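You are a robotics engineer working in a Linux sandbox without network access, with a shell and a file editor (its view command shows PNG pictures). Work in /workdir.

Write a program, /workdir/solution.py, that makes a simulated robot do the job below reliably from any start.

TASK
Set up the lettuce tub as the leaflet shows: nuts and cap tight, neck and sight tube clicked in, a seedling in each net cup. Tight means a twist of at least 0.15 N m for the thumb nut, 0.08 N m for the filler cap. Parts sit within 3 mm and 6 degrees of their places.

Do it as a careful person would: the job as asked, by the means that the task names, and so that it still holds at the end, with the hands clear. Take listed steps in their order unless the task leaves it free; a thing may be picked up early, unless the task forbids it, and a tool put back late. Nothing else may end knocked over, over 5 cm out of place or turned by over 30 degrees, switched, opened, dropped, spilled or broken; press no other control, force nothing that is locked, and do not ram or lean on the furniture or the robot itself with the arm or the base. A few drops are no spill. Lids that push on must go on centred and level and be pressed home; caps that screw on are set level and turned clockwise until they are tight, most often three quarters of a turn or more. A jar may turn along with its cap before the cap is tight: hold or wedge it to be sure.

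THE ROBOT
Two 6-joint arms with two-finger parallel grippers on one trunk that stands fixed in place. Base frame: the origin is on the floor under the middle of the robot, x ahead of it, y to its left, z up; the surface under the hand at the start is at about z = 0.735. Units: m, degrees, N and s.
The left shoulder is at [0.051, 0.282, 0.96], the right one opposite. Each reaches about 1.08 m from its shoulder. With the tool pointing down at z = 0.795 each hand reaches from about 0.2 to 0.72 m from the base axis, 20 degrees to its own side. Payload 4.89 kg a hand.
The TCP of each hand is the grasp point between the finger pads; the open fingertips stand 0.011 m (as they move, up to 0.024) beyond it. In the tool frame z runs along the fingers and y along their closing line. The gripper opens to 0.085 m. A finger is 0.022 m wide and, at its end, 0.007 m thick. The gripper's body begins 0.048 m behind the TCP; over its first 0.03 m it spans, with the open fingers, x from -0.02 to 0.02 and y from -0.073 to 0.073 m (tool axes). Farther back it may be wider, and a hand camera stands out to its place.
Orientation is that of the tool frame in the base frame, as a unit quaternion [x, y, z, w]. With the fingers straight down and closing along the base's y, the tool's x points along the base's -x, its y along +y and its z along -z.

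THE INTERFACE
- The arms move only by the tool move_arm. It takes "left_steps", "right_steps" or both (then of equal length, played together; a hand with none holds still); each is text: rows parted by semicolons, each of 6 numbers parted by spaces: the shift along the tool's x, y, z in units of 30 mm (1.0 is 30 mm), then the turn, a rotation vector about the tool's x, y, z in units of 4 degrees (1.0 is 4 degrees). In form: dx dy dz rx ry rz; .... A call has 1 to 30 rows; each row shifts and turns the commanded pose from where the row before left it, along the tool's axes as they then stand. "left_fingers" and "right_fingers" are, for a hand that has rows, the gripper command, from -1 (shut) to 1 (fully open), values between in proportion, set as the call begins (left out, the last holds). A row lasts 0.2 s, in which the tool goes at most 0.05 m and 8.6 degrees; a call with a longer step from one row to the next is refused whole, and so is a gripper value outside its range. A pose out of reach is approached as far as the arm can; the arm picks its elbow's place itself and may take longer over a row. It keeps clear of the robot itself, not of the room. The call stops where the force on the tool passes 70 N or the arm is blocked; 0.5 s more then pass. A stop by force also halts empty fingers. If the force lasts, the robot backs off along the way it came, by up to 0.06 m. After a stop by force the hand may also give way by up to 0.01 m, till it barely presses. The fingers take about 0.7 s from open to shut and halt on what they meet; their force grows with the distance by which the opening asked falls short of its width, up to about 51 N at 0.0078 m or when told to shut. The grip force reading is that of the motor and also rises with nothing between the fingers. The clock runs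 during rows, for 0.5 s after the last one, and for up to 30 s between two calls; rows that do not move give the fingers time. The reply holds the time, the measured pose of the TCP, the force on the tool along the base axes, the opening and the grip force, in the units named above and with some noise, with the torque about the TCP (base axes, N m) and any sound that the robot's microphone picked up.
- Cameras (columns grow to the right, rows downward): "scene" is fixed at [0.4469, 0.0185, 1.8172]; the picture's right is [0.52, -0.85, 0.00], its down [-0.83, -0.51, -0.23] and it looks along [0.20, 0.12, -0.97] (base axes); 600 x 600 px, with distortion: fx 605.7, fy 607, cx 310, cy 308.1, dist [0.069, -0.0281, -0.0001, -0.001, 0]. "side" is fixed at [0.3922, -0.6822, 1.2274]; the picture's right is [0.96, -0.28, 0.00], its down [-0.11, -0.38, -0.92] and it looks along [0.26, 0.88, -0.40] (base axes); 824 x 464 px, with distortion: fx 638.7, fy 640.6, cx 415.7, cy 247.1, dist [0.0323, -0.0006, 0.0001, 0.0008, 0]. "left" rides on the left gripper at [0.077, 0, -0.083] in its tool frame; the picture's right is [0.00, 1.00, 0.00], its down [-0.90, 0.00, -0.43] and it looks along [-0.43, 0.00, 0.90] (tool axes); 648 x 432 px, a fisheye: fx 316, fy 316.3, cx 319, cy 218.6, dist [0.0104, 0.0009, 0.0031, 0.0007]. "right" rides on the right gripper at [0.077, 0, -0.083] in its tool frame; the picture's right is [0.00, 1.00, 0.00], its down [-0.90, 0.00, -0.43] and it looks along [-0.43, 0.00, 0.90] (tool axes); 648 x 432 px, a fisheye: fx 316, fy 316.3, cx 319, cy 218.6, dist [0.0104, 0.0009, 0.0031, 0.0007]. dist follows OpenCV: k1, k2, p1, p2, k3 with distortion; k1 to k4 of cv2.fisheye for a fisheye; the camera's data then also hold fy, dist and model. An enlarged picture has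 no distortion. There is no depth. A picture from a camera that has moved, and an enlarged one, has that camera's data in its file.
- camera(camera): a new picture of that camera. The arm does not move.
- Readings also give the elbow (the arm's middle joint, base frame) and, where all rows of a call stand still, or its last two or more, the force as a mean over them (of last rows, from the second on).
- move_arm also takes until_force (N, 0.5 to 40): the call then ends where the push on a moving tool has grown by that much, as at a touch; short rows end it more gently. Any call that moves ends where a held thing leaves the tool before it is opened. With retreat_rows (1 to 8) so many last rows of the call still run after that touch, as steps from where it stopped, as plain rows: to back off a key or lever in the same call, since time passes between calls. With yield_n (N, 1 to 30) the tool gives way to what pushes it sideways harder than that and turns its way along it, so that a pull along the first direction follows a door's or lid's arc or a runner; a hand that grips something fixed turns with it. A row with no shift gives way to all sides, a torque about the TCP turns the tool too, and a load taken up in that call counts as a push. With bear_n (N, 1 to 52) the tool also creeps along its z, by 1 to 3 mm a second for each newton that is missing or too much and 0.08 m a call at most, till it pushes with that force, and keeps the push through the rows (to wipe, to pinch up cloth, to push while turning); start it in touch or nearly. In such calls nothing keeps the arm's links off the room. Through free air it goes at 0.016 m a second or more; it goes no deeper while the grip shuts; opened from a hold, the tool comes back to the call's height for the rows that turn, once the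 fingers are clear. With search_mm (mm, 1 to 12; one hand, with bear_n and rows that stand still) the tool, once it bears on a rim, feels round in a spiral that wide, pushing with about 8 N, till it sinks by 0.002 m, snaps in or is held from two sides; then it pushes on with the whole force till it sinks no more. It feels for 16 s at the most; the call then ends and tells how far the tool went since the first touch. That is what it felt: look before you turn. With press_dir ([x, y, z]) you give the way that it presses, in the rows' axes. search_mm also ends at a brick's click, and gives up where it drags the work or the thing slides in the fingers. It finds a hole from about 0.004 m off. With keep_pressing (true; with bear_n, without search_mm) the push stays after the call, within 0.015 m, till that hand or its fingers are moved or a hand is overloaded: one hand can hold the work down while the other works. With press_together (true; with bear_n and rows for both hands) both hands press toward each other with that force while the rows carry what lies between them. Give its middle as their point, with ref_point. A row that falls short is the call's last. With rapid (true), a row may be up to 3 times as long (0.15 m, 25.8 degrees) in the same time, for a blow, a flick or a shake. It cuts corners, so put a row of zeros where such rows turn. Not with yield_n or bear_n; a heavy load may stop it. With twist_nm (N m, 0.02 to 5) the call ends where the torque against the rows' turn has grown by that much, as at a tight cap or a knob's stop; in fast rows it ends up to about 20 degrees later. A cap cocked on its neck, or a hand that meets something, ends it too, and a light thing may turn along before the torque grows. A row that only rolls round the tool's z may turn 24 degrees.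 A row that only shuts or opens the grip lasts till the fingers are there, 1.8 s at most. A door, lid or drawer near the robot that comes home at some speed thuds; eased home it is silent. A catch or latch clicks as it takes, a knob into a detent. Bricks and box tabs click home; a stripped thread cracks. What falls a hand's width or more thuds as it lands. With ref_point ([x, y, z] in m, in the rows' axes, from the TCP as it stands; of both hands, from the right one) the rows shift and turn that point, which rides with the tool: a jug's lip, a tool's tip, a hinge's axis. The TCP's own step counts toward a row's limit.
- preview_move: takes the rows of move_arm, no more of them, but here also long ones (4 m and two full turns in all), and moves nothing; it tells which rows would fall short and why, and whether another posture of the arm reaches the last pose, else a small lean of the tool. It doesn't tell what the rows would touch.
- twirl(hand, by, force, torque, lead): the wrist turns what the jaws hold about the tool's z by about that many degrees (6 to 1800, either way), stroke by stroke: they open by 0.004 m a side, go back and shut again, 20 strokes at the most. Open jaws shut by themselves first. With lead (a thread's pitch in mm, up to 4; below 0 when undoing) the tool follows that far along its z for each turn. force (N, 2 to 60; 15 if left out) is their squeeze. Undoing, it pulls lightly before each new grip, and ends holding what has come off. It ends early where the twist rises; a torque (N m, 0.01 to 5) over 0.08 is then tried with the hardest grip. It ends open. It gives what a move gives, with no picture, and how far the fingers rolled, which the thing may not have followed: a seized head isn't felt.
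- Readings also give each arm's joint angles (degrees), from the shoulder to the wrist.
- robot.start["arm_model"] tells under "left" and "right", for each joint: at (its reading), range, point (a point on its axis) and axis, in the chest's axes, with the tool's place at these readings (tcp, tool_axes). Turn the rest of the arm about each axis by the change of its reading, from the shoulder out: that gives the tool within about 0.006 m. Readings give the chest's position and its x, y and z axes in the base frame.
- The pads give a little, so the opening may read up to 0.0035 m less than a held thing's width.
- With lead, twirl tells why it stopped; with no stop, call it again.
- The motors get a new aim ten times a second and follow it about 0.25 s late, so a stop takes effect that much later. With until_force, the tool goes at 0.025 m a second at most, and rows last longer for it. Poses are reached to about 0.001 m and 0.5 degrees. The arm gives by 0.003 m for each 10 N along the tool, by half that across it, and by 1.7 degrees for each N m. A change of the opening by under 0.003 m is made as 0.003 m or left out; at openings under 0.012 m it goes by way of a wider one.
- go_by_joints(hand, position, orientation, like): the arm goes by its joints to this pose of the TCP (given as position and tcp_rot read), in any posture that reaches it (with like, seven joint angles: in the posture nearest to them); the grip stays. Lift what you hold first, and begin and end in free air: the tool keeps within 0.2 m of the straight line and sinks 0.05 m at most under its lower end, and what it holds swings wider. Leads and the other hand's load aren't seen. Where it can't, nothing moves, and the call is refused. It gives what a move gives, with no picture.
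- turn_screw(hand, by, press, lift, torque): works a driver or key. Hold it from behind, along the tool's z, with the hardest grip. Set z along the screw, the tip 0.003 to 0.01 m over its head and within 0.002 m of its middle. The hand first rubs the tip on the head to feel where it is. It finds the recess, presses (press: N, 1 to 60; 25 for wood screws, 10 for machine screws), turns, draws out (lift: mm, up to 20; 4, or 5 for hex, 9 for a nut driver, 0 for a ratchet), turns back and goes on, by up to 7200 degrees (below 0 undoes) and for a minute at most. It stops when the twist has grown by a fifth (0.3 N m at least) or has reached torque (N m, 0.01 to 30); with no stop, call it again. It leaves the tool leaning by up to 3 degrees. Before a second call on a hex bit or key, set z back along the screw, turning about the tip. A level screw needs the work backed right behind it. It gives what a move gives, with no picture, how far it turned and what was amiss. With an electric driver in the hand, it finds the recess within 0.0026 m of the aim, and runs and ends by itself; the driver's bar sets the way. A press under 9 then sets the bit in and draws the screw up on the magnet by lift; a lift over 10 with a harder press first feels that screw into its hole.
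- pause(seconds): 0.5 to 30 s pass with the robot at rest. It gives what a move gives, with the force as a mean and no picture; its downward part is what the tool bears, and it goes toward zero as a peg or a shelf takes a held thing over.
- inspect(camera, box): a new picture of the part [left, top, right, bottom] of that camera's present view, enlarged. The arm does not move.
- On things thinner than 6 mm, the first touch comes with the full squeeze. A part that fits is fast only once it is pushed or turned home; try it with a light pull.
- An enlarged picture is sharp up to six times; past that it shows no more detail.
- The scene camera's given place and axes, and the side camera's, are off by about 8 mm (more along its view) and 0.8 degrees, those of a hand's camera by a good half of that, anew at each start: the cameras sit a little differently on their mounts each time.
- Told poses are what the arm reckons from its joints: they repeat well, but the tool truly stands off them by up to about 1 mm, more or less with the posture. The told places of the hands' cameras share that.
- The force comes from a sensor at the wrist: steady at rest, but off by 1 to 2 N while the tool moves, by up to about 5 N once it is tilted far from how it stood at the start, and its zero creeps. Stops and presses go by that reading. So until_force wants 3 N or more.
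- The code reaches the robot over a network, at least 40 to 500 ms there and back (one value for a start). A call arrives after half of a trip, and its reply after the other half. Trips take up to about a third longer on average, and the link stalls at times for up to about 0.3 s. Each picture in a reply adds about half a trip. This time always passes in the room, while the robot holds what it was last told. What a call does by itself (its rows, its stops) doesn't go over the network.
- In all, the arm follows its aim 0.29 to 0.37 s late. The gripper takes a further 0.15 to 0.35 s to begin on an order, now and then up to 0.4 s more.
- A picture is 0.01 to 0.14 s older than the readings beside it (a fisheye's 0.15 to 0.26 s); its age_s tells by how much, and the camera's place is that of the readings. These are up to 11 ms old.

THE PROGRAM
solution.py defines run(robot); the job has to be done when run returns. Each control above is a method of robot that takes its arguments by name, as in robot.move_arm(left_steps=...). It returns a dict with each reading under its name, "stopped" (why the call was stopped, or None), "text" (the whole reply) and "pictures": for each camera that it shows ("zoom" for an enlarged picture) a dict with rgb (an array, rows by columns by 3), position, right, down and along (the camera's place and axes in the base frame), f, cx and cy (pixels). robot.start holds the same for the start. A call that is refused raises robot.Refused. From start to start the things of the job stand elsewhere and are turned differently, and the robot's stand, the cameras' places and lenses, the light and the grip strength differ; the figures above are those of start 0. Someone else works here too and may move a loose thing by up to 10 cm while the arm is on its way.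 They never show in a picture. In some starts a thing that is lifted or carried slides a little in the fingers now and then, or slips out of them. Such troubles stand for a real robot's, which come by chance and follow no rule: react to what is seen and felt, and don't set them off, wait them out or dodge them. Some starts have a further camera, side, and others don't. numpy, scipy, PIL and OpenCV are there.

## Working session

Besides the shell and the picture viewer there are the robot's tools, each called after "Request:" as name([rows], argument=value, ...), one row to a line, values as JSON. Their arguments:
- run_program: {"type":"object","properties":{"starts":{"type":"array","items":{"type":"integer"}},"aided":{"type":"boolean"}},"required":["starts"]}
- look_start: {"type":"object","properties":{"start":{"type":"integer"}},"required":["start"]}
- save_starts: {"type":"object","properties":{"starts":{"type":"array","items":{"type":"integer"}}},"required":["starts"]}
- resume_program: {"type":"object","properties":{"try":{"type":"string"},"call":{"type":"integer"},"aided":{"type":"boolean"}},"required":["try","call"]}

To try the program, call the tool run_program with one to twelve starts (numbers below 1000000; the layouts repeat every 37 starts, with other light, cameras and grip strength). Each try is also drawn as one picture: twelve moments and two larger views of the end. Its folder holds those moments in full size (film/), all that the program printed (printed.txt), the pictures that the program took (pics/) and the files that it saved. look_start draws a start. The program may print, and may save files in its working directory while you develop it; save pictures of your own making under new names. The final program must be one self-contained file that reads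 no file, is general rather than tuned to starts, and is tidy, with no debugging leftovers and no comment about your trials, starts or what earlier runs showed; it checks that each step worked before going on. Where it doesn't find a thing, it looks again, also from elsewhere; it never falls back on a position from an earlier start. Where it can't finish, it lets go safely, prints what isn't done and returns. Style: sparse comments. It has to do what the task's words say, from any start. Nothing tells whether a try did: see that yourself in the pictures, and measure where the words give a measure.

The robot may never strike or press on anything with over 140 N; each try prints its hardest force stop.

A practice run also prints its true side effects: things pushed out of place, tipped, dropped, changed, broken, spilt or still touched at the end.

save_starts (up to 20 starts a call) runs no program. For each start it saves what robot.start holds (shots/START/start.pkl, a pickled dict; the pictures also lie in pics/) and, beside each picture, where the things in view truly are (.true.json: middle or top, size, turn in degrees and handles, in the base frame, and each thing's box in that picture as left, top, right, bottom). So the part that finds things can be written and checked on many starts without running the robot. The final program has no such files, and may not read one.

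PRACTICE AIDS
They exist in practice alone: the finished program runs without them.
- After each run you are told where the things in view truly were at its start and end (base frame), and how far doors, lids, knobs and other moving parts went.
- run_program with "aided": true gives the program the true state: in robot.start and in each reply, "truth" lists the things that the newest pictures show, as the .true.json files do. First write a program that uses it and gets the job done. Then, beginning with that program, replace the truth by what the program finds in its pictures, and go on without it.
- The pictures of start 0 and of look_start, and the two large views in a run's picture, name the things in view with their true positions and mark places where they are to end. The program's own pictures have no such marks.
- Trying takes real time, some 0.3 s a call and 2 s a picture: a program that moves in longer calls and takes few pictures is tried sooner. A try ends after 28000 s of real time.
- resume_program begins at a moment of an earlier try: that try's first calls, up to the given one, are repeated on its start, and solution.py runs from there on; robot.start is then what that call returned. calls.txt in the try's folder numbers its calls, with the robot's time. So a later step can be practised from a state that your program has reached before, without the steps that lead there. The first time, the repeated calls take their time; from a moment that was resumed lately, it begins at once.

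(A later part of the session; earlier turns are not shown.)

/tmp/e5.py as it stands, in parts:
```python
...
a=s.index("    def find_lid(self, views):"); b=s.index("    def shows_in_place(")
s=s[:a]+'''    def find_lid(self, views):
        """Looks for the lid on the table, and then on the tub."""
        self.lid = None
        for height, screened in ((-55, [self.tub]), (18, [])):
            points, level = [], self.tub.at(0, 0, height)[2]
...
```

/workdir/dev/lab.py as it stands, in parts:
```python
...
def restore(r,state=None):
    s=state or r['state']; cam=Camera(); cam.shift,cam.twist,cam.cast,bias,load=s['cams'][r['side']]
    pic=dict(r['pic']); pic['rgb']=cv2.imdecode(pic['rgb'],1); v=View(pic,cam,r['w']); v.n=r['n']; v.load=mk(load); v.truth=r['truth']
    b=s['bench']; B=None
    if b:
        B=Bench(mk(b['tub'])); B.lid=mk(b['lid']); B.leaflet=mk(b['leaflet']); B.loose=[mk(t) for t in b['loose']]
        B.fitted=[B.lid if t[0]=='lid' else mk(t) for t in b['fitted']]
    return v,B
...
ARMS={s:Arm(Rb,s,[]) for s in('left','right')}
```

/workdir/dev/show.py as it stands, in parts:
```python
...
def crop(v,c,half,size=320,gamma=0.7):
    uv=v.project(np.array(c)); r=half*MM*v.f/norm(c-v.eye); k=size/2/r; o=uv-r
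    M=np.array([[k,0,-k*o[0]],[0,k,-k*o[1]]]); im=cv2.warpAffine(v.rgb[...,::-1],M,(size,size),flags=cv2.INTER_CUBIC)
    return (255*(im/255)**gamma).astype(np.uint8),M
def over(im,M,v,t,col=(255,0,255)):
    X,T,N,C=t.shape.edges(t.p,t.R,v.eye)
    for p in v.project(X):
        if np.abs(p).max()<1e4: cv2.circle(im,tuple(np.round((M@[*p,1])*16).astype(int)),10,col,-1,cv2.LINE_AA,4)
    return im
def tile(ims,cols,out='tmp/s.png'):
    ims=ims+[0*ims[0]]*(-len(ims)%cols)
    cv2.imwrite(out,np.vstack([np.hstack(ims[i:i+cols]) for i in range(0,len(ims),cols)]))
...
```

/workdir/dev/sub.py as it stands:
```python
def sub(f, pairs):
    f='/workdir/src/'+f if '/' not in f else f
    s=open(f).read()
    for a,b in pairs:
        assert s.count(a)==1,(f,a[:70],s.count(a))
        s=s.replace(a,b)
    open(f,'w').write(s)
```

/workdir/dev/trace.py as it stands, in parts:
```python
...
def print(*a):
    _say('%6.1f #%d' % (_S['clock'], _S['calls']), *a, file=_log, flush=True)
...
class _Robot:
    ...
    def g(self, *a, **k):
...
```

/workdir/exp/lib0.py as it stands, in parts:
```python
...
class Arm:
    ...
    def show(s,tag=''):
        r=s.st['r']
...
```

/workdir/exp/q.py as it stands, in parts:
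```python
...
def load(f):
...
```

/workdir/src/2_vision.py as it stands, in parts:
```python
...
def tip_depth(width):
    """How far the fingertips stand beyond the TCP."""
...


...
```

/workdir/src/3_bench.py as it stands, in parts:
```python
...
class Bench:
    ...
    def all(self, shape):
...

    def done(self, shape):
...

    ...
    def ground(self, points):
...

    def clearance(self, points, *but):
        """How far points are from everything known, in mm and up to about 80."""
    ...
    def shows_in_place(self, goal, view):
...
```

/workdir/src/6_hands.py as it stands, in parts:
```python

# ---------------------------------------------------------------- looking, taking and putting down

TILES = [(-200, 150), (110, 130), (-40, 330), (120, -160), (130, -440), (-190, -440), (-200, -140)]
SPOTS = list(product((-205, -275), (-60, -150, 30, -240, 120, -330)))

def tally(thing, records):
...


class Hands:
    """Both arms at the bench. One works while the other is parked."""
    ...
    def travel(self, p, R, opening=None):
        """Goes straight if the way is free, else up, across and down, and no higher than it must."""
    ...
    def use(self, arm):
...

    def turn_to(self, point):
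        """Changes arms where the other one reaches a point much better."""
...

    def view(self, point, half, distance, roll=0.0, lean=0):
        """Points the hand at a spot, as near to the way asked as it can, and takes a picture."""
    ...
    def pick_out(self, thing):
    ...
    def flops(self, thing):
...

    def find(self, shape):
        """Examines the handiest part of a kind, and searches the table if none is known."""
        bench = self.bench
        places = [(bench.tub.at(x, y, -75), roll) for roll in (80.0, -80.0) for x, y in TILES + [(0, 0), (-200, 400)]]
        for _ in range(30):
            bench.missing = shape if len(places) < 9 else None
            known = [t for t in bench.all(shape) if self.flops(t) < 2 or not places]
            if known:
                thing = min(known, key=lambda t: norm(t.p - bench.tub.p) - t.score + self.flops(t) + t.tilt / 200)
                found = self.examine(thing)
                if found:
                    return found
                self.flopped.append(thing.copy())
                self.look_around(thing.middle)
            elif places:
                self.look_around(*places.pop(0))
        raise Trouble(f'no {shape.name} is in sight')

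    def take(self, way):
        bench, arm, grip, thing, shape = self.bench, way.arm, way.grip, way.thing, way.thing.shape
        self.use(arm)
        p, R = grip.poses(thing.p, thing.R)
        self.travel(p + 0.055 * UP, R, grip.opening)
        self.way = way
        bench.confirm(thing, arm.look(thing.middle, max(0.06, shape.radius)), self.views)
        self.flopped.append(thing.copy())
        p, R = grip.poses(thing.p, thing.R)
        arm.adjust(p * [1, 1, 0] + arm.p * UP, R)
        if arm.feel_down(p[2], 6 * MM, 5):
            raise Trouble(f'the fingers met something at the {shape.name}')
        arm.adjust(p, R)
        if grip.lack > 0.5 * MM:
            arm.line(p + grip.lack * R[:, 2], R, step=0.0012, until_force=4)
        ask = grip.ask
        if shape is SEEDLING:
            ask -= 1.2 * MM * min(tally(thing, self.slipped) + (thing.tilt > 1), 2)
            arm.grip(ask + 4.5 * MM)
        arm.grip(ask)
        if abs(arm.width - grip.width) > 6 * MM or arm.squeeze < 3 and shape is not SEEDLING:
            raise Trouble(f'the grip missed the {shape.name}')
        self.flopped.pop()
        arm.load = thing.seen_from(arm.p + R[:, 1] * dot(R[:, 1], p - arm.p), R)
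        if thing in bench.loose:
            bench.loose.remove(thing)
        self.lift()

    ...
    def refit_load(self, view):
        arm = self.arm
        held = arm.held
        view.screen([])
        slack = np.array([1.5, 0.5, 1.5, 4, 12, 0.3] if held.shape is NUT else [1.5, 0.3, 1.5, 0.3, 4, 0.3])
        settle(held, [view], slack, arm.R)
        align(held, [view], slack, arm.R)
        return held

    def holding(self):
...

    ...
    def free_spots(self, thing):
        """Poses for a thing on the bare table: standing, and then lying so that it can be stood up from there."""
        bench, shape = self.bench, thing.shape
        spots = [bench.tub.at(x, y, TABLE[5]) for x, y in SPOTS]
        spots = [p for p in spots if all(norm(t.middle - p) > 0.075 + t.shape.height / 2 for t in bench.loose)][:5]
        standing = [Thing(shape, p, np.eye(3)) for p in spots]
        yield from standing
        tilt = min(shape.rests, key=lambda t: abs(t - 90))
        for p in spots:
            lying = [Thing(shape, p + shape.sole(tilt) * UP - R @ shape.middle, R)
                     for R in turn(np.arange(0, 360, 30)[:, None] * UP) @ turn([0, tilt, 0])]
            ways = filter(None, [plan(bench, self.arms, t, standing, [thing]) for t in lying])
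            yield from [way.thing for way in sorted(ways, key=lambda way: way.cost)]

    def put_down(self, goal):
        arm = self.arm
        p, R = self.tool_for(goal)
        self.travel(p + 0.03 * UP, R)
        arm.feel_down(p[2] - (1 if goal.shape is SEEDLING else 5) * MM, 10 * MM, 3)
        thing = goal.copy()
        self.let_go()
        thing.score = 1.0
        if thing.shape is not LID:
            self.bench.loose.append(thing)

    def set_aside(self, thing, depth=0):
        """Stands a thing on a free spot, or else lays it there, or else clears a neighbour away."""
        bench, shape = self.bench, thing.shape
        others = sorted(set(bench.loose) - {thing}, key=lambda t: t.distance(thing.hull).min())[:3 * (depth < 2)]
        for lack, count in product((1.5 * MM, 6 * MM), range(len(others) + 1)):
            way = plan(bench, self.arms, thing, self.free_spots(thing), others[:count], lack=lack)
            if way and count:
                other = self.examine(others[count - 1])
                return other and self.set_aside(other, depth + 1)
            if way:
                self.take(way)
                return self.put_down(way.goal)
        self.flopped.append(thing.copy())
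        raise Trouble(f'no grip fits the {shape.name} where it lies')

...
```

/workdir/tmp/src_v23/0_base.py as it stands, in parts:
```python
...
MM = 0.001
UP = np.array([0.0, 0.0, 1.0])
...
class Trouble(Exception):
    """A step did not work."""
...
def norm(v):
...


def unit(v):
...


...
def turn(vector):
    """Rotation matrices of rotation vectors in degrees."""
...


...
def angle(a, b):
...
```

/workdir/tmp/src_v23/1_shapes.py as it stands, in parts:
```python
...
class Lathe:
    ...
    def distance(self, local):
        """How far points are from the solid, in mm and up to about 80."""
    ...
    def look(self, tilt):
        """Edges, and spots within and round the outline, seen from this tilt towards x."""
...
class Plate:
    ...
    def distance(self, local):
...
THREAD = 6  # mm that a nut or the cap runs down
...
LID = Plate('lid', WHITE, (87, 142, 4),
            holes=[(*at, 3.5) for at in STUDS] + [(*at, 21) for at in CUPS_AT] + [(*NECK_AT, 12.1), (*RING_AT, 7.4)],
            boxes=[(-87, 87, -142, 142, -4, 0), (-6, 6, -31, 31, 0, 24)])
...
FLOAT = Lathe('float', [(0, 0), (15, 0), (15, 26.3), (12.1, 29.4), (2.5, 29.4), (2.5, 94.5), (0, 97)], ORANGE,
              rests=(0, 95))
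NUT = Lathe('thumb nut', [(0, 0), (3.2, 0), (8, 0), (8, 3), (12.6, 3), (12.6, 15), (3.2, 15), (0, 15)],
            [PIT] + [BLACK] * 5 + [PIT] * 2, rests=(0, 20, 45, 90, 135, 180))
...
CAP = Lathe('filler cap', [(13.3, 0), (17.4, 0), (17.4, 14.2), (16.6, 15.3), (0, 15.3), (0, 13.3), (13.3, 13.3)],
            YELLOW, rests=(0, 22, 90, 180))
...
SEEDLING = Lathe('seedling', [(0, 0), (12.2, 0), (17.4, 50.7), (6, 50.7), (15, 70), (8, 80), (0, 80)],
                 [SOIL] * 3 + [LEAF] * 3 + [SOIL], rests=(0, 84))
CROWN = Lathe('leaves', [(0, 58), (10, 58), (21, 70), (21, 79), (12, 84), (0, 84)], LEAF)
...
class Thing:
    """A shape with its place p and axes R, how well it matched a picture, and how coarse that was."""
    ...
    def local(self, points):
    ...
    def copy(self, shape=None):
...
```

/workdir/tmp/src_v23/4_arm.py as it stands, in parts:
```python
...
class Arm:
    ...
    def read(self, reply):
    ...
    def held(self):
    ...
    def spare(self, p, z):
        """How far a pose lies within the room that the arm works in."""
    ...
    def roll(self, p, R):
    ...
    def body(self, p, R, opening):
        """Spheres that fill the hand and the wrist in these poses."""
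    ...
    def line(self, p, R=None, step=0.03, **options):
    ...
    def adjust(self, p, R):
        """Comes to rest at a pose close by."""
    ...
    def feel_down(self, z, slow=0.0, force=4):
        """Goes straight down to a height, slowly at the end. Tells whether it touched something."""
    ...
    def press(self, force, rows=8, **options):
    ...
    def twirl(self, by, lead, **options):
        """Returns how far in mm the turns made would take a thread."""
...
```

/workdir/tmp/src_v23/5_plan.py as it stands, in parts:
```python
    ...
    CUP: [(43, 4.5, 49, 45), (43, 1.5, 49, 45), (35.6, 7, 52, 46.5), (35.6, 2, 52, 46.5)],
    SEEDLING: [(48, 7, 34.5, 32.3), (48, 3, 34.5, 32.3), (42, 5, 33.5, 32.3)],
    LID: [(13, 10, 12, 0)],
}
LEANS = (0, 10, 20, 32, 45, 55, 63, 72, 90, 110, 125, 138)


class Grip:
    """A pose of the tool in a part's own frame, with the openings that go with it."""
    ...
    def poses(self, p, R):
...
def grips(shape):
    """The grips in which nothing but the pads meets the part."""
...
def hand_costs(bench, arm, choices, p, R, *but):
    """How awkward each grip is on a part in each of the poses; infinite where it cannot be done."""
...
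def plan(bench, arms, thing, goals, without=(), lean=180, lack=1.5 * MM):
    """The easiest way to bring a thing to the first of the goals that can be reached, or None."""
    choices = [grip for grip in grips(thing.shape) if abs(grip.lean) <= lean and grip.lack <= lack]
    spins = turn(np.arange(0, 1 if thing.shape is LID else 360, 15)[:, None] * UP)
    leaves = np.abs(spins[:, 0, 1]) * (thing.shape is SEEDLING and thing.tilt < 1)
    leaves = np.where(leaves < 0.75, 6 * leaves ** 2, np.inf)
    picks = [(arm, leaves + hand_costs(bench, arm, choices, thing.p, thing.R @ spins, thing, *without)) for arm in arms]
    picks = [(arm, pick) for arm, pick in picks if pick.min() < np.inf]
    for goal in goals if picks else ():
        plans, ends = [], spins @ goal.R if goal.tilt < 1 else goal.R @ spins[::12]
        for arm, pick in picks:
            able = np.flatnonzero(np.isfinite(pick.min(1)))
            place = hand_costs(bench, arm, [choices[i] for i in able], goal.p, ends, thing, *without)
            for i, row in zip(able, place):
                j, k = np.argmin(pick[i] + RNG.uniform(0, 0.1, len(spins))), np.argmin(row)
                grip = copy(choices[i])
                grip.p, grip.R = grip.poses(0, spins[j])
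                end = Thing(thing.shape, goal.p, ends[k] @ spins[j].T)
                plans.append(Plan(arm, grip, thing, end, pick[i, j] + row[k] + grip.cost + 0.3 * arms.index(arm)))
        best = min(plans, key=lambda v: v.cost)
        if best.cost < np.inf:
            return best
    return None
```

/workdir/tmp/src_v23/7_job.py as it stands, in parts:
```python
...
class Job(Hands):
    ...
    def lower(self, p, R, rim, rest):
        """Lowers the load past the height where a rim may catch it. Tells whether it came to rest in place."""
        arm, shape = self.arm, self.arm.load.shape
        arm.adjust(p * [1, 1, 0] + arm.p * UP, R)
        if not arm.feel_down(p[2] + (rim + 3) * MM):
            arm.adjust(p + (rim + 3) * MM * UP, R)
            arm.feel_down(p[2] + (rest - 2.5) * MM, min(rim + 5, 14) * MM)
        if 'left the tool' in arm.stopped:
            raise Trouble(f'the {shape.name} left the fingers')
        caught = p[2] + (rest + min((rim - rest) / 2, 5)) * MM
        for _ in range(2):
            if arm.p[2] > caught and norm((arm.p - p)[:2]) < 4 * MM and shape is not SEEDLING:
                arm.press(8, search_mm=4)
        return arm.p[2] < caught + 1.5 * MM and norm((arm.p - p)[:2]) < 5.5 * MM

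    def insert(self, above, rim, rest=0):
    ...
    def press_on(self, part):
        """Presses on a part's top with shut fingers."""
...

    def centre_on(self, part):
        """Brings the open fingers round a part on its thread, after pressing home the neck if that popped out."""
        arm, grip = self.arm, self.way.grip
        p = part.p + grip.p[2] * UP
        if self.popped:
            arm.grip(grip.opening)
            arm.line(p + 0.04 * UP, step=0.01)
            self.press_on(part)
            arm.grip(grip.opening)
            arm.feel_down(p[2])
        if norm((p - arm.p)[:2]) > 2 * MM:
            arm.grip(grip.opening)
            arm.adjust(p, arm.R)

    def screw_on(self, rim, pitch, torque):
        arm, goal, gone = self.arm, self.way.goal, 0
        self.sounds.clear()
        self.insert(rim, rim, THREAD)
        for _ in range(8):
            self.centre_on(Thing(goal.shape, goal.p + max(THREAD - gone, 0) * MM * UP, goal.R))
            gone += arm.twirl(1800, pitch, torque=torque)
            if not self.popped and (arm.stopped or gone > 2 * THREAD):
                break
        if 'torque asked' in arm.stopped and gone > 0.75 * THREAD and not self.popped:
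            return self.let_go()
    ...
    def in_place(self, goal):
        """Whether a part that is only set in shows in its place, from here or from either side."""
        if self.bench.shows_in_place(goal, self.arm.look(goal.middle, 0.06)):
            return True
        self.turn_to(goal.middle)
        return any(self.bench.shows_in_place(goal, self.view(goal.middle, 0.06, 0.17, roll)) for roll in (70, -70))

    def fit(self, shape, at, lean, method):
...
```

```bash
cd /workdir && python3 - <<'E'
exec(open('dev/sub.py').read())
sub('5_plan.py',[
("""    SEEDLING: [(48, 7, 34.5, 32.3), (48, 3, 34.5, 32.3), (42, 5, 33.5, 32.3)],""",
 """    SEEDLING: [(48, 7, 34.5, 32.3), (48, 3, 34.5, 32.3), (42, 5, 33.5, 32.3), (30, 5, 32.5, 30.3), (18, 4, 30, 27.8)],"""),
("""

# ---------------------------------------------------------------- looking, taking and putting down
""" if False else """        if best.cost < np.inf:
            return best
    return None
""","""        if best.cost < np.inf:
            return best
    return None


def plan_push(bench, arms, thing):
    \"\"\"The shortest push with shut fingers that takes a thing to where a grip fits, or None.\"\"\"
    shape, choices = thing.shape, [grip for grip in grips(thing.shape) if not grip.lack]
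    tips = [Grip((0, 0, 0, 0), 0, lean, roll, 1) for lean, roll in product((0, 15, -15), range(0, 360, 90))]
    core = thing.p + np.linspace(0.1, 0.9, 5)[:, None] * shape.height * thing.axis
    for length, R in product((0.03, 0.06, 0.1, 0.15, 0.22), bench.tub.R @ turn(np.arange(0, 360, 30)[:, None] * UP)):
        shifts = np.linspace(0, length, int(length / 0.015) + 1)[:, None] * R[:, 0]
        gaps = bench.clearance(core + shifts[:, None], thing)
        fall = bench.ground(thing.middle) - bench.ground(thing.middle + shifts[-1])
        if np.any(gaps < np.minimum(gaps[0], shape.radius / MM) - 4) or abs(fall) > 0.012:
            continue
        goal = Thing(shape, thing.p + shifts[-1] - max(fall, 0) * UP, thing.R)
        if min(hand_costs(bench, arm, choices, goal.p, goal.R @ SPINS, thing).min() for arm in arms) > 3:
            continue
        behind = thing.middle - (np.max((thing.middle - thing.hull) @ R[:, 0]) + 0.017) * R[:, 0]
        path, plans = np.r_[shifts, [shifts[-1] + 0.01 * R[:, 0]]], []
        for arm, axes, aside, rise in product(arms, (R, R @ turn(90 * UP)), (0, -6, 6), (-5, 3)):
            p = behind + (aside * R[:, 1] + rise * UP) * MM
            costs = hand_costs(bench, arm, tips, p + path, np.tile(axes, (len(path), 1, 1)), thing).max(1)
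            costs += [tip.cost + 0.05 * (abs(aside) + rise) for tip in tips]
            plans.append((costs.min(), arm, *tips[np.argmin(costs)].poses(p, axes), path[-1]))
        cost, *best = min(plans, key=lambda v: v[0])
        if cost < np.inf:
            return best
    return None
"""),
("""LEANS = (0, 10, 20, 32, 45, 55, 63, 72, 90, 110, 125, 138)
""","""LEANS = (0, 10, 20, 32, 45, 55, 63, 72, 90, 110, 125, 138)
SPINS = turn(np.arange(0, 360, 15)[:, None] * UP)
"""),
("""    spins = turn(np.arange(0, 1 if thing.shape is LID else 360, 15)[:, None] * UP)
""","""    spins = SPINS[:1] if thing.shape is LID else SPINS
"""),
("bench.tub.R @ turn(np.arange(0, 360, 30)[:, None] * UP)):","bench.tub.R @ SPINS[::2]):"),
])
sub('6_hands.py',[
("""                     for R in turn(np.arange(0, 360, 30)[:, None] * UP) @ turn([0, tilt, 0])]""","""                     for R in SPINS[::2] @ turn([0, tilt, 0])]"""),
("""            ask -= 1.2 * MM * min(tally(thing, self.slipped) + (thing.tilt > 1), 2)""","""            ask -= 1.2 * MM * min(tally(thing, self.slipped), 2)"""),
("""        slack = np.array([1.5, 0.5, 1.5, 4, 12, 0.3] if held.shape is NUT else [1.5, 0.3, 1.5, 0.3, 4, 0.3])
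""","""        slack = np.array({NUT: [1.5, 0.5, 1.5, 4, 12, 0.3], SEEDLING: [2.5, 0.3, 2.5, 0.3, 10, 0.3]}
                         .get(held.shape, [1.5, 0.3, 1.5, 0.3, 4, 0.3]))
"""),
("""        self.travel(p + 0.03 * UP, R)
        arm.feel_down(p[2] - (1 if goal.shape is SEEDLING else 5) * MM, 10 * MM, 3)
        thing = goal.copy()
""","""        self.travel(p + 0.03 * UP, R)
        if not self.holding():
            self.slipped.append(self.way.thing.copy())
        arm.feel_down(p[2] - (1 if goal.shape is SEEDLING else 5) * MM, 10 * MM, 3)
        thing = goal.copy()
"""),
("""    def set_aside(self, thing, depth=0):
        \"\"\"Stands a thing on a free spot, or else lays it there, or else clears a neighbour away.\"\"\"
        bench, shape = self.bench, thing.shape
""","""    def push_free(self, thing):
        \"\"\"Nudges a thing out of a tight spot. Tells whether there was a way to.\"\"\"
        push = plan_push(self.bench, self.arms, thing)
        if push:
            arm, p, R, shift = push
            self.use(arm)
            self.travel(p + 0.055 * UP, R, 0)
            arm.adjust(p + 0.055 * UP, R)
            if not arm.feel_down(p[2], 6 * MM):
                arm.line(p + shift, R, step=0.005, until_force=4)
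                thing.p = thing.p + (arm.p - p) * [1, 1, 0]
                arm.line(arm.p - 6 * MM * unit(shift))
            arm.line(arm.p + 0.06 * UP, step=0.015, still=0)
        return bool(push)

    def set_aside(self, thing, depth=0):
        \"\"\"Stands a thing on a free spot, or lays it there; else clears a neighbour away, or pushes it free.\"\"\"
        bench, shape = self.bench, thing.shape
        if self.flops(thing) + tally(thing, self.slipped) in (3, 6) and self.push_free(thing):
            return self.flopped.append(thing.copy())
"""),
("""        self.flopped.append(thing.copy())
        raise Trouble(f'no grip fits the {shape.name} where it lies')
""","""        if not self.push_free(thing):
            self.flopped.append(thing.copy())
            raise Trouble(f'no grip fits the {shape.name} where it lies')
"""),
])
sub('7_job.py',[
("""        for _ in range(2):
            if arm.p[2] > caught and norm((arm.p - p)[:2]) < 4 * MM and shape is not SEEDLING:
                arm.press(8, search_mm=4)
""","""        searches = {SEEDLING: [], CAP: [{}, {'search_mm': 3}]}.get(shape, [{'search_mm': 4}] * 2)
        for search in searches:
            if arm.p[2] > caught and norm((arm.p - p)[:2]) < 4 * MM:
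                arm.press(8, **search)
"""),
("""    def centre_on(self, part):
        \"\"\"Brings the open fingers round a part on its thread, after pressing home the neck if that popped out.\"\"\"
        arm, grip = self.arm, self.way.grip
        p = part.p + grip.p[2] * UP
        if self.popped:
            arm.grip(grip.opening)
            arm.line(p + 0.04 * UP, step=0.01)
            self.press_on(part)
            arm.grip(grip.opening)
            arm.feel_down(p[2])
        if norm((p - arm.p)[:2]) > 2 * MM:
            arm.grip(grip.opening)
            arm.adjust(p, arm.R)

    def screw_on(self, rim, pitch, torque):
        arm, goal, gone = self.arm, self.way.goal, 0
        self.sounds.clear()
        self.insert(rim, rim, THREAD)
        for _ in range(8):
            self.centre_on(Thing(goal.shape, goal.p + max(THREAD - gone, 0) * MM * UP, goal.R))
            gone += arm.twirl(1800, pitch, torque=torque)
            if not self.popped and (arm.stopped or gone > 2 * THREAD):
                break
""","""    def press_neck_home(self):
        \"\"\"Presses on the cap between the fingers, and brings them round it again.\"\"\"
        arm, grip, cap = self.arm, self.way.grip, self.way.goal.copy()
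        cap.p = cap.p + max(arm.p[2] - grip.p[2] - cap.p[2], 0) * UP
        arm.grip(grip.opening)
        arm.line(arm.p + 0.04 * UP, step=0.01)
        top = self.press_on(cap)
        arm.grip(grip.opening)
        arm.feel_down(min(top, cap.p[2]) + grip.p[2])

    def screw_on(self, rim, pitch, torque):
        arm, grip, goal, gone = self.arm, self.way.grip, self.way.goal, 0
        self.sounds.clear()
        self.insert(rim, rim, THREAD)
        for _ in range(8):
            if norm((goal.p - arm.p)[:2]) > 2 * MM:
                arm.grip(grip.opening)
                arm.adjust(goal.p + (grip.p[2] + max(THREAD - gone, 0) * MM) * UP, arm.R)
            gone += arm.twirl(1800, pitch, torque=torque)
            if self.popped:
                self.press_neck_home()
                gone = min(gone, THREAD)
            elif arm.stopped or gone > 2 * THREAD:
                break
"""),
("""        top = self.press_on(cap)
        arm.grip(grip.opening)
        arm.feel_down(min(top, cap.p[2]) + grip.p[2])
""","""        self.press_on(cap)
        arm.grip(grip.opening)
        arm.feel_down(cap.p[2] + grip.p[2] - MM)
"""),
("""        \"\"\"Whether a part that is only set in shows in its place, from here or from either side.\"\"\"
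        if self.bench.shows_in_place(goal, self.arm.look(goal.middle, 0.06)):
            return True
        self.turn_to(goal.middle)
        return any(self.bench.shows_in_place(goal, self.view(goal.middle, 0.06, 0.17, roll)) for roll in (70, -70))
""","""        \"\"\"Whether a part that is only set in shows in its place. A fallen float may seem to stand, from one side.\"\"\"
        if goal.shape is not FLOAT and self.bench.shows_in_place(goal, self.arm.look(goal.middle, 0.06)):
            return True
        self.turn_to(goal.middle)
        seen = (self.bench.shows_in_place(goal, self.view(goal.middle, 0.06, 0.17, roll)) for roll in (50, -50))
        return all(seen) if goal.shape is FLOAT else any(seen)
"""),
])
E
./build.sh; grep -h "inplace float" runs/02[0-3]*/log.txt | cut -d' ' -f3- | sed 's/.*inplace float@//' | cut -c1-70 | head -40
cat > dev/t_push.py <<'E'
exec(open('dev/lab.py').read())
seen=set()
for run,r1,r,tr in pickle.load(open('tmp/lie.pkl','rb')):
    k=(run,tuple((np.array(tr['centre'])/0.012).round()))
    if k in seen: continue
    V=[restore(r1,r['state'])[0]]; v,B=restore(r); V.append(v); c=np.array(tr['centre'])
    H=Hands.__new__(Hands); H.bench,H.views,H.left,H.right=B,V,ARMS['left'],ARMS['right']; H.arm=H.left
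    t=H.pick_out(min(B.loose,key=lambda x:norm(x.middle-r['centre'])))
    if not t or norm(t.middle-c)>0.008: continue
    seen.add(k); t0=time.time(); w=plan(B,H.arms,t,H.free_spots(t)); t1=time.time()
    q=not w and plan_push(B,H.arms,t)
    print(run[9:],r['n'],B.tub.local(t.middle).round(),B.tub.R.T@t.axis,w and ('GRIP',w.grip.lean,w.grip.width,round(w.cost,1),round(w.goal.tilt)),q and (q[0].side,B.tub.local(q[1]+q[2][:,2]*tip_depth(0)).round(),q[2][:,2],(q[3]@B.tub.R/MM).round()),'%.1f %.1f s'%(t1-t0,time.time()-t1),flush=True)
E
python3 dev/t_push.py
```

```text
1705 solution.py
[ -49.5 -100.1  -66.5] t0 s0.85 [ 2.49 -0.16 -0.  ] True view 23
[-51.9 -99.8 -66.5] t0 s0.79 [ 0.05  0.22 -0.  ] True view 23
[-51.4 -99.2 -66.5] t0 s0.79 [0.61 0.75 0.  ] True view 23
[-49.7 -98.1 -66.5] t0 s0.85 [ 2.33  1.86 -0.  ] True view 23
[-51.4 -99.6 -66.5] t0 s0.79 [0.57 0.35 0.  ] True view 23
[ -51.4 -100.2  -66.5] t0 s0.75 [ 0.6  -0.22 -0.  ] True view 26
[ -50.3 -100.6  -66.5] t0 s0.81 [ 1.71 -0.61  0.  ] True view 23
[ -50.2 -100.4  -66.5] t0 s0.81 [ 1.81 -0.38  0.  ] True view 23
[ -50.6 -100.   -66.5] t0 s0.79 [ 1.39 -0.02 -0.  ] True view 23
[-51.3 -99.9 -66.5] t0 s0.81 [0.66 0.11 0.  ] True view 23
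[ -51.9 -100.   -66.5] t0 s0.00 [ 0.1   0.04 -0.  ] False view 23
[ -52.  -100.1  -66.5] t0 s0.00 [ 0.04 -0.1   0.  ] False view 24
[ -51.9 -100.1  -66.5] t0 s0.00 [ 0.09 -0.13  0.  ] False view 25
[-52.1 -99.9 -66.5] t0 s0.79 [-0.11  0.07 -0.  ] True view 39
[-50.5 -98.2 -66.5] t0 s0.79 [ 1.56  1.84 -0.  ] True view 23
[-53.1 -97.5 -66.5] t0 s0.79 [-1.08  2.53  0.  ] True view 23
[ -52.1 -100.1  -66.5] t0 s0.00 [-0.12 -0.11  0.  ] False view 26
[ -52.  -100.   -66.5] t0 s0.00 [-0.05 -0.02  0.  ] False view 27
[ -52.  -100.1  -66.5] t0 s0.00 [ 0.   -0.08  0.  ] False view 28
[ -50.7 -101.   -66.5] t0 s0.79 [ 1.29 -1.02 -0.  ] True view 33
[ -50.7 -101.6  -66.5] t0 s0.79 [ 1.28 -1.66  0.  ] True view 23
[ -51.1 -100.3  -66.5] t0 s0.77 [ 0.94 -0.31 -0.  ] True view 22
[ -52.  -100.   -66.5] t0 s0.00 [-0.01  0.02  0.  ] False view 23
[ -52.  -100.   -66.5] t0 s0.00 [-0.01 -0.05 -0.  ] False view 24
[ -51.9 -100.   -66.5] t0 s0.00 [0.08 0.01 0.  ] False view 25
[-50.4 -99.6 -66.5] t0 s0.79 [1.63 0.41 0.  ] True view 29
[-50.6 -99.4 -66.5] t0 s0.79 [ 1.38  0.6  -0.  ] True view 22
[-50.5 -99.7 -66.5] t0 s0.79 [ 1.54  0.32 -0.  ] True view 22
[-50.1 -99.4 -66.5] t0 s0.79 [ 1.86  0.53 -0.  ] True view 22
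[-50.7 -95.7 -66.5] t0 s0.80 [1.34 4.31 0.  ] True view 23
38 161 [222.  83. -60.] [-0.06 -0.98  0.18] None ('left', array([222.,  25., -65.]), array([ 0.26, -0.  , -0.97]), array([  0., 230.,   0.])) 0.1 0.9 s
38 167 [-247.  119.  -63.] [-0.91  0.41  0.09] ('GRIP', 55, np.float64(0.0345), np.float64(4.5), 0) False 0.7 0.0 s
40 414 [-16.  51.  24.] [-0.97  0.18  0.15] ('GRIP', 32, np.float64(0.0345), np.float64(4.9), 0) False 0.3 0.0 s
40 423 [ 138. -112.  -54.] [0.98 0.17 0.11] None None 0.3 0.9 s
40 425 [ 133. -145.  -52.] [ 0.98 -0.06  0.16] None None 0.3 23.3 s
40 449 [204. -23. -44.] [ 0.88  0.2  -0.42] ('GRIP', np.int64(-110), np.float64(0.0345), np.float64(5.3), 84) False 8.2 0.0 s
40 536 [-204.  -61.  -63.] [-0.1  -0.99  0.07] ('GRIP', np.int64(-32), np.float64(0.0345), np.float64(4.0), 0) False 0.9 0.0 s
40 551 [133. -50. -54.] [-0.25 -0.96  0.08] None ('left', array([ 133., -108.,  -59.]), array([-0.26,  0.  , -0.97]), array([  0., 230.,  -0.])) 0.4 3.8 s
42 163 [123. -69. -53.] [-0.1  -0.99  0.12] None None 0.3 3.4 s
42 172 [135. -11. -48.] [-0.92  0.31 -0.24] None ('left', array([135., -52., -45.]), array([-0.  , -0.26, -0.97]), array([  0., 110.,   0.])) 0.2 0.9 s
42 262 [-204.  -58.  -63.] [-0.09 -0.99  0.09] ('GRIP', np.int64(-32), np.float64(0.0345), np.float64(4.0), 0) False 1.0 0.0 s
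49 171 [221.  23. -62.] [-0.03 -1.    0.05] None None 0.1 1.1 s
49 177 [-33.  57.  31.] [-0.93 -0.15  0.34] None None 0.3 0.1 s
51 154 [131. -45. -54.] [-0.18 -0.98  0.08] None None 0.2 3.1 s
51 160 [194. 172. -47.] [ 0.99 -0.12 -0.06] ('GRIP', np.int64(-110), np.float64(0.0345), np.float64(5.2), 84) False 11.9 0.0 s
51 246 [202. 168. -47.] [ 0.95 -0.14  0.29] ('GRIP', np.int64(-90), np.float64(0.0345), np.float64(4.2), 84) False 11.3 0.0 s
51 511 [197. 148. -49.] [ 0.88 -0.43 -0.21] ('GRIP', np.int64(-110), np.float64(0.0345), np.float64(5.6), 84) False 11.6 0.0 s
53 174 [-180.  -24.  -63.] [-0.6   0.8   0.09] ('GRIP', 45, np.float64(0.0345), np.float64(4.4), 0) False 1.1 0.0 s
```

```bash
cd /workdir && sed -i 's/product((0.03, 0.06, 0.1, 0.15, 0.22), bench/product((0.03, 0.06, 0.1, 0.16, 0.23, 0.3), bench/' src/5_plan.py && cat > dev/t_push2.py <<'E'
exec(open('dev/lab.py').read())
want=[tuple(a.split(':')) for a in sys.argv[1:]]
for run,r1,r,tr in pickle.load(open('tmp/lie.pkl','rb')):
    if (run[9:],str(r['n'])) not in want: continue
    V=[restore(r1,r['state'])[0]]; v,bench=restore(r); V.append(v); B=bench
    H=Hands.__new__(Hands); H.bench,H.views,H.left,H.right=B,V,ARMS['left'],ARMS['right']; H.arm=H.left; arms=H.arms
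    thing=H.pick_out(min(B.loose,key=lambda x:norm(x.middle-r['centre']))); shape=thing.shape
    print(run,r['n'],B.tub.local(thing.middle).round(),'leaflet',B.tub.local(B.leaflet.p).round(),[B.tub.local(x.middle).round().tolist() for x in B.loose if x is not thing])
    choices=[g for g in grips(shape) if not g.lack]; tips = [Grip((0, 0, 0, 0), 0, lean, roll, 1) for lean, roll in product((0, 15, -15), range(0, 360, 90))]
    core = thing.p + np.linspace(0.1, 0.9, 5)[:, None] * shape.height * thing.axis
    for k,R in enumerate(bench.tub.R @ SPINS[::2]):
        out=[]
        for length in (0.03, 0.06, 0.1, 0.16, 0.23,0.3):
            shifts = np.linspace(0, length, int(length / 0.015) + 1)[:, None] * R[:, 0]
            gaps = bench.clearance(core + shifts[:, None], thing); fall = bench.ground(thing.middle) - bench.ground(thing.middle + shifts[-1])
            if np.any(gaps < np.minimum(gaps[0], shape.radius / MM) - 4) or abs(fall) > 0.012: out.append('blocked %.0f'%np.min(gaps-np.minimum(gaps[0], shape.radius / MM))); break
            goal = Thing(shape, thing.p + shifts[-1] - max(fall, 0) * UP, thing.R)
            c=min(hand_costs(bench, arm, choices, goal.p, goal.R @ SPINS, thing).min() for arm in arms)
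            behind = thing.middle - (np.max((thing.middle - thing.hull) @ R[:, 0]) + 0.017) * R[:, 0]
            path=np.r_[shifts, [shifts[-1] + 0.01 * R[:, 0]]]; best=0
            for arm, axes, aside, rise in product(arms, (R, R @ turn(90 * UP)), (0, -6, 6), (-5, 3)):
                p = behind + (aside * R[:, 1] + rise * UP) * MM
                ok=np.isfinite(hand_costs(bench, arm, tips, p + path, np.tile(axes, (len(path), 1, 1)), thing)); best=max(best,np.cumprod(ok,1).sum(1).max())
            out.append('%.1f:%d/%d'%(c,best,len(path)))
            if best<len(path): break
        if len(out)>1 or 'blo' not in out[0]: print('   ',k*30,*out)
E
python3 dev/t_push2.py 49:171 51:154 40:423 40:425 49:177
```

```text
023_start40 423 [ 137. -112.  -54.] leaflet [310.  24.  54.] [[208.0, -24.0, -53.0], [132.0, -144.0, -54.0]]
023_start40 425 [ 133. -145.  -52.] leaflet [310.  24.  54.] [[139.0, -112.0, -53.0]]
    210 1.2:0/4
    240 0.9:0/4
    270 0.9:0/4
023_start49 171 [221.  23. -62.] leaflet [300.  65.  54.] [[-31.0, 58.0, 23.0]]
    90 inf:4/4 inf:6/6 inf:8/8 inf:12/12 inf:17/17 inf:22/22
    120 inf:0/4
    240 inf:0/4
    270 inf:4/4 inf:6/6 inf:8/8 inf:11/12
023_start49 177 [-33.  57.  31.] leaflet [300.  65.  54.] [[221.0, 23.0, -62.0]]
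023_start51 154 [131. -45. -54.] leaflet [301.   4.  55.] [[204.0, 173.0, -54.0], [128.0, 42.0, -30.0]]
    90 inf:4/4 blocked -15
    240 inf:2/4
    270 inf:0/4
```

```bash
cd /workdir && python3 - <<'E'
exec(open('dev/show.py').read().split("if __name__")[0])
for run,r1,r,tr in pickle.load(open('tmp/lie.pkl','rb')):
    if (run[9:],r['n']) not in (('49',177),('51',154)): continue
    V=[restore(r1,r['state'])[0]]; v,B=restore(r); V.append(v)
    H=Hands.__new__(Hands); H.bench,H.views,H.left,H.right=B,V,ARMS['left'],ARMS['right']; H.arm=H.left
    t=H.pick_out(min(B.loose,key=lambda x:norm(x.middle-r['centre'])))
    if r['n']==154:
        ims=[]
        for w in V:
            im,M=crop(w,t.middle+[0,0.04,0],110,400,0.9)
            for x in B.loose: over(im,M,w,x); print(B.tub.local(x.middle),x.score)
            ims.append(im)
        tile(ims,2); continue
    rows=[]
    for arm in H.arms:
        for g in grips(SEEDLING):
            p,Rg=g.poses(t.p,t.R@SPINS); ok=(arm.spare(p,Rg[...,2])>0.012)&(angle(Rg[...,2],-UP)<65)&(np.abs(arm.roll(p,Rg))<168)
            for j in np.flatnonzero(ok):
                c,rad=arm.body(p[j],Rg[j],g.opening)
                bad={}
                for x in B.fitted+[y.copy(CROWN) for y in B.done(SEEDLING)]:
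                    d=x.distance(c)-rad
                    if d.min()<0.5: bad[x.shape.name+str(B.tub.local(x.p)[:2].round())]=(int((d<0.5).sum()),round(d.min(),1))
                rows.append((sum(v[0] for v in bad.values()),arm.side,int(g.lean),round(g.width/MM,1),round(g.opening/MM),round(g.lack/MM,1),j*15,round(angle(Rg[j][:,2],-UP)),bad))
    for x in sorted(rows,key=lambda x:x[0])[:8]: print(*x)
E
```

```text
0 left 90 30.0 36 0.0 0 20 {}
1 left -72 30.0 36 0.0 150 28 {'lid[-0.  1.]': (1, np.float64(-4.8))}
1 left -72 30.0 36 0.0 165 14 {'lid[-0.  1.]': (1, np.float64(-0.3))}
1 left 63 30.0 36 0.0 345 16 {'leaves[-47.  89.]': (1, np.float64(-0.2))}
1 left 72 30.0 36 0.0 330 28 {'lid[-0.  1.]': (1, np.float64(-4.8))}
1 left 72 30.0 36 0.0 345 14 {'lid[-0.  1.]': (1, np.float64(-0.3))}
1 left 90 30.0 43 0.0 15 25 {'net cup[-47.  89.]': (1, np.float64(-0.2))}
1 left 90 30.0 36 0.0 15 25 {'net cup[-47.  89.]': (1, np.float64(-0.2))}
[203.97 173.19 -53.92] 0.738186274509804
[127.8   42.42 -30.01] 0.7640196078431373
[131.44 -44.53 -53.91] 0.805634531590414
[203.97 173.19 -53.92] 0.738186274509804
[127.8   42.42 -30.01] 0.7640196078431373
[131.44 -44.53 -53.91] 0.805634531590414
```

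```bash
cd /workdir && ls && wc -l src/*.py && ls runs | tail -5 && cat build.sh
```

```text
__pycache__
build.sh
dev
exp
pics
runs
sh.sh
shots
solution.py
src
start0
tmp
tools_sheet.py
   68 src/0_base.py
  280 src/1_shapes.py
  235 src/2_vision.py
  284 src/3_bench.py
  138 src/4_arm.py
  134 src/5_plan.py
  370 src/6_hands.py
  196 src/7_job.py
 1705 total
023_start40
023_start42
023_start49
023_start51
023_start53
#!/bin/bash
# build.sh [dev tails...]
cd /workdir; cat src/*.py "$@" > solution.py; python3 -m py_compile solution.py && wc -l solution.py
```

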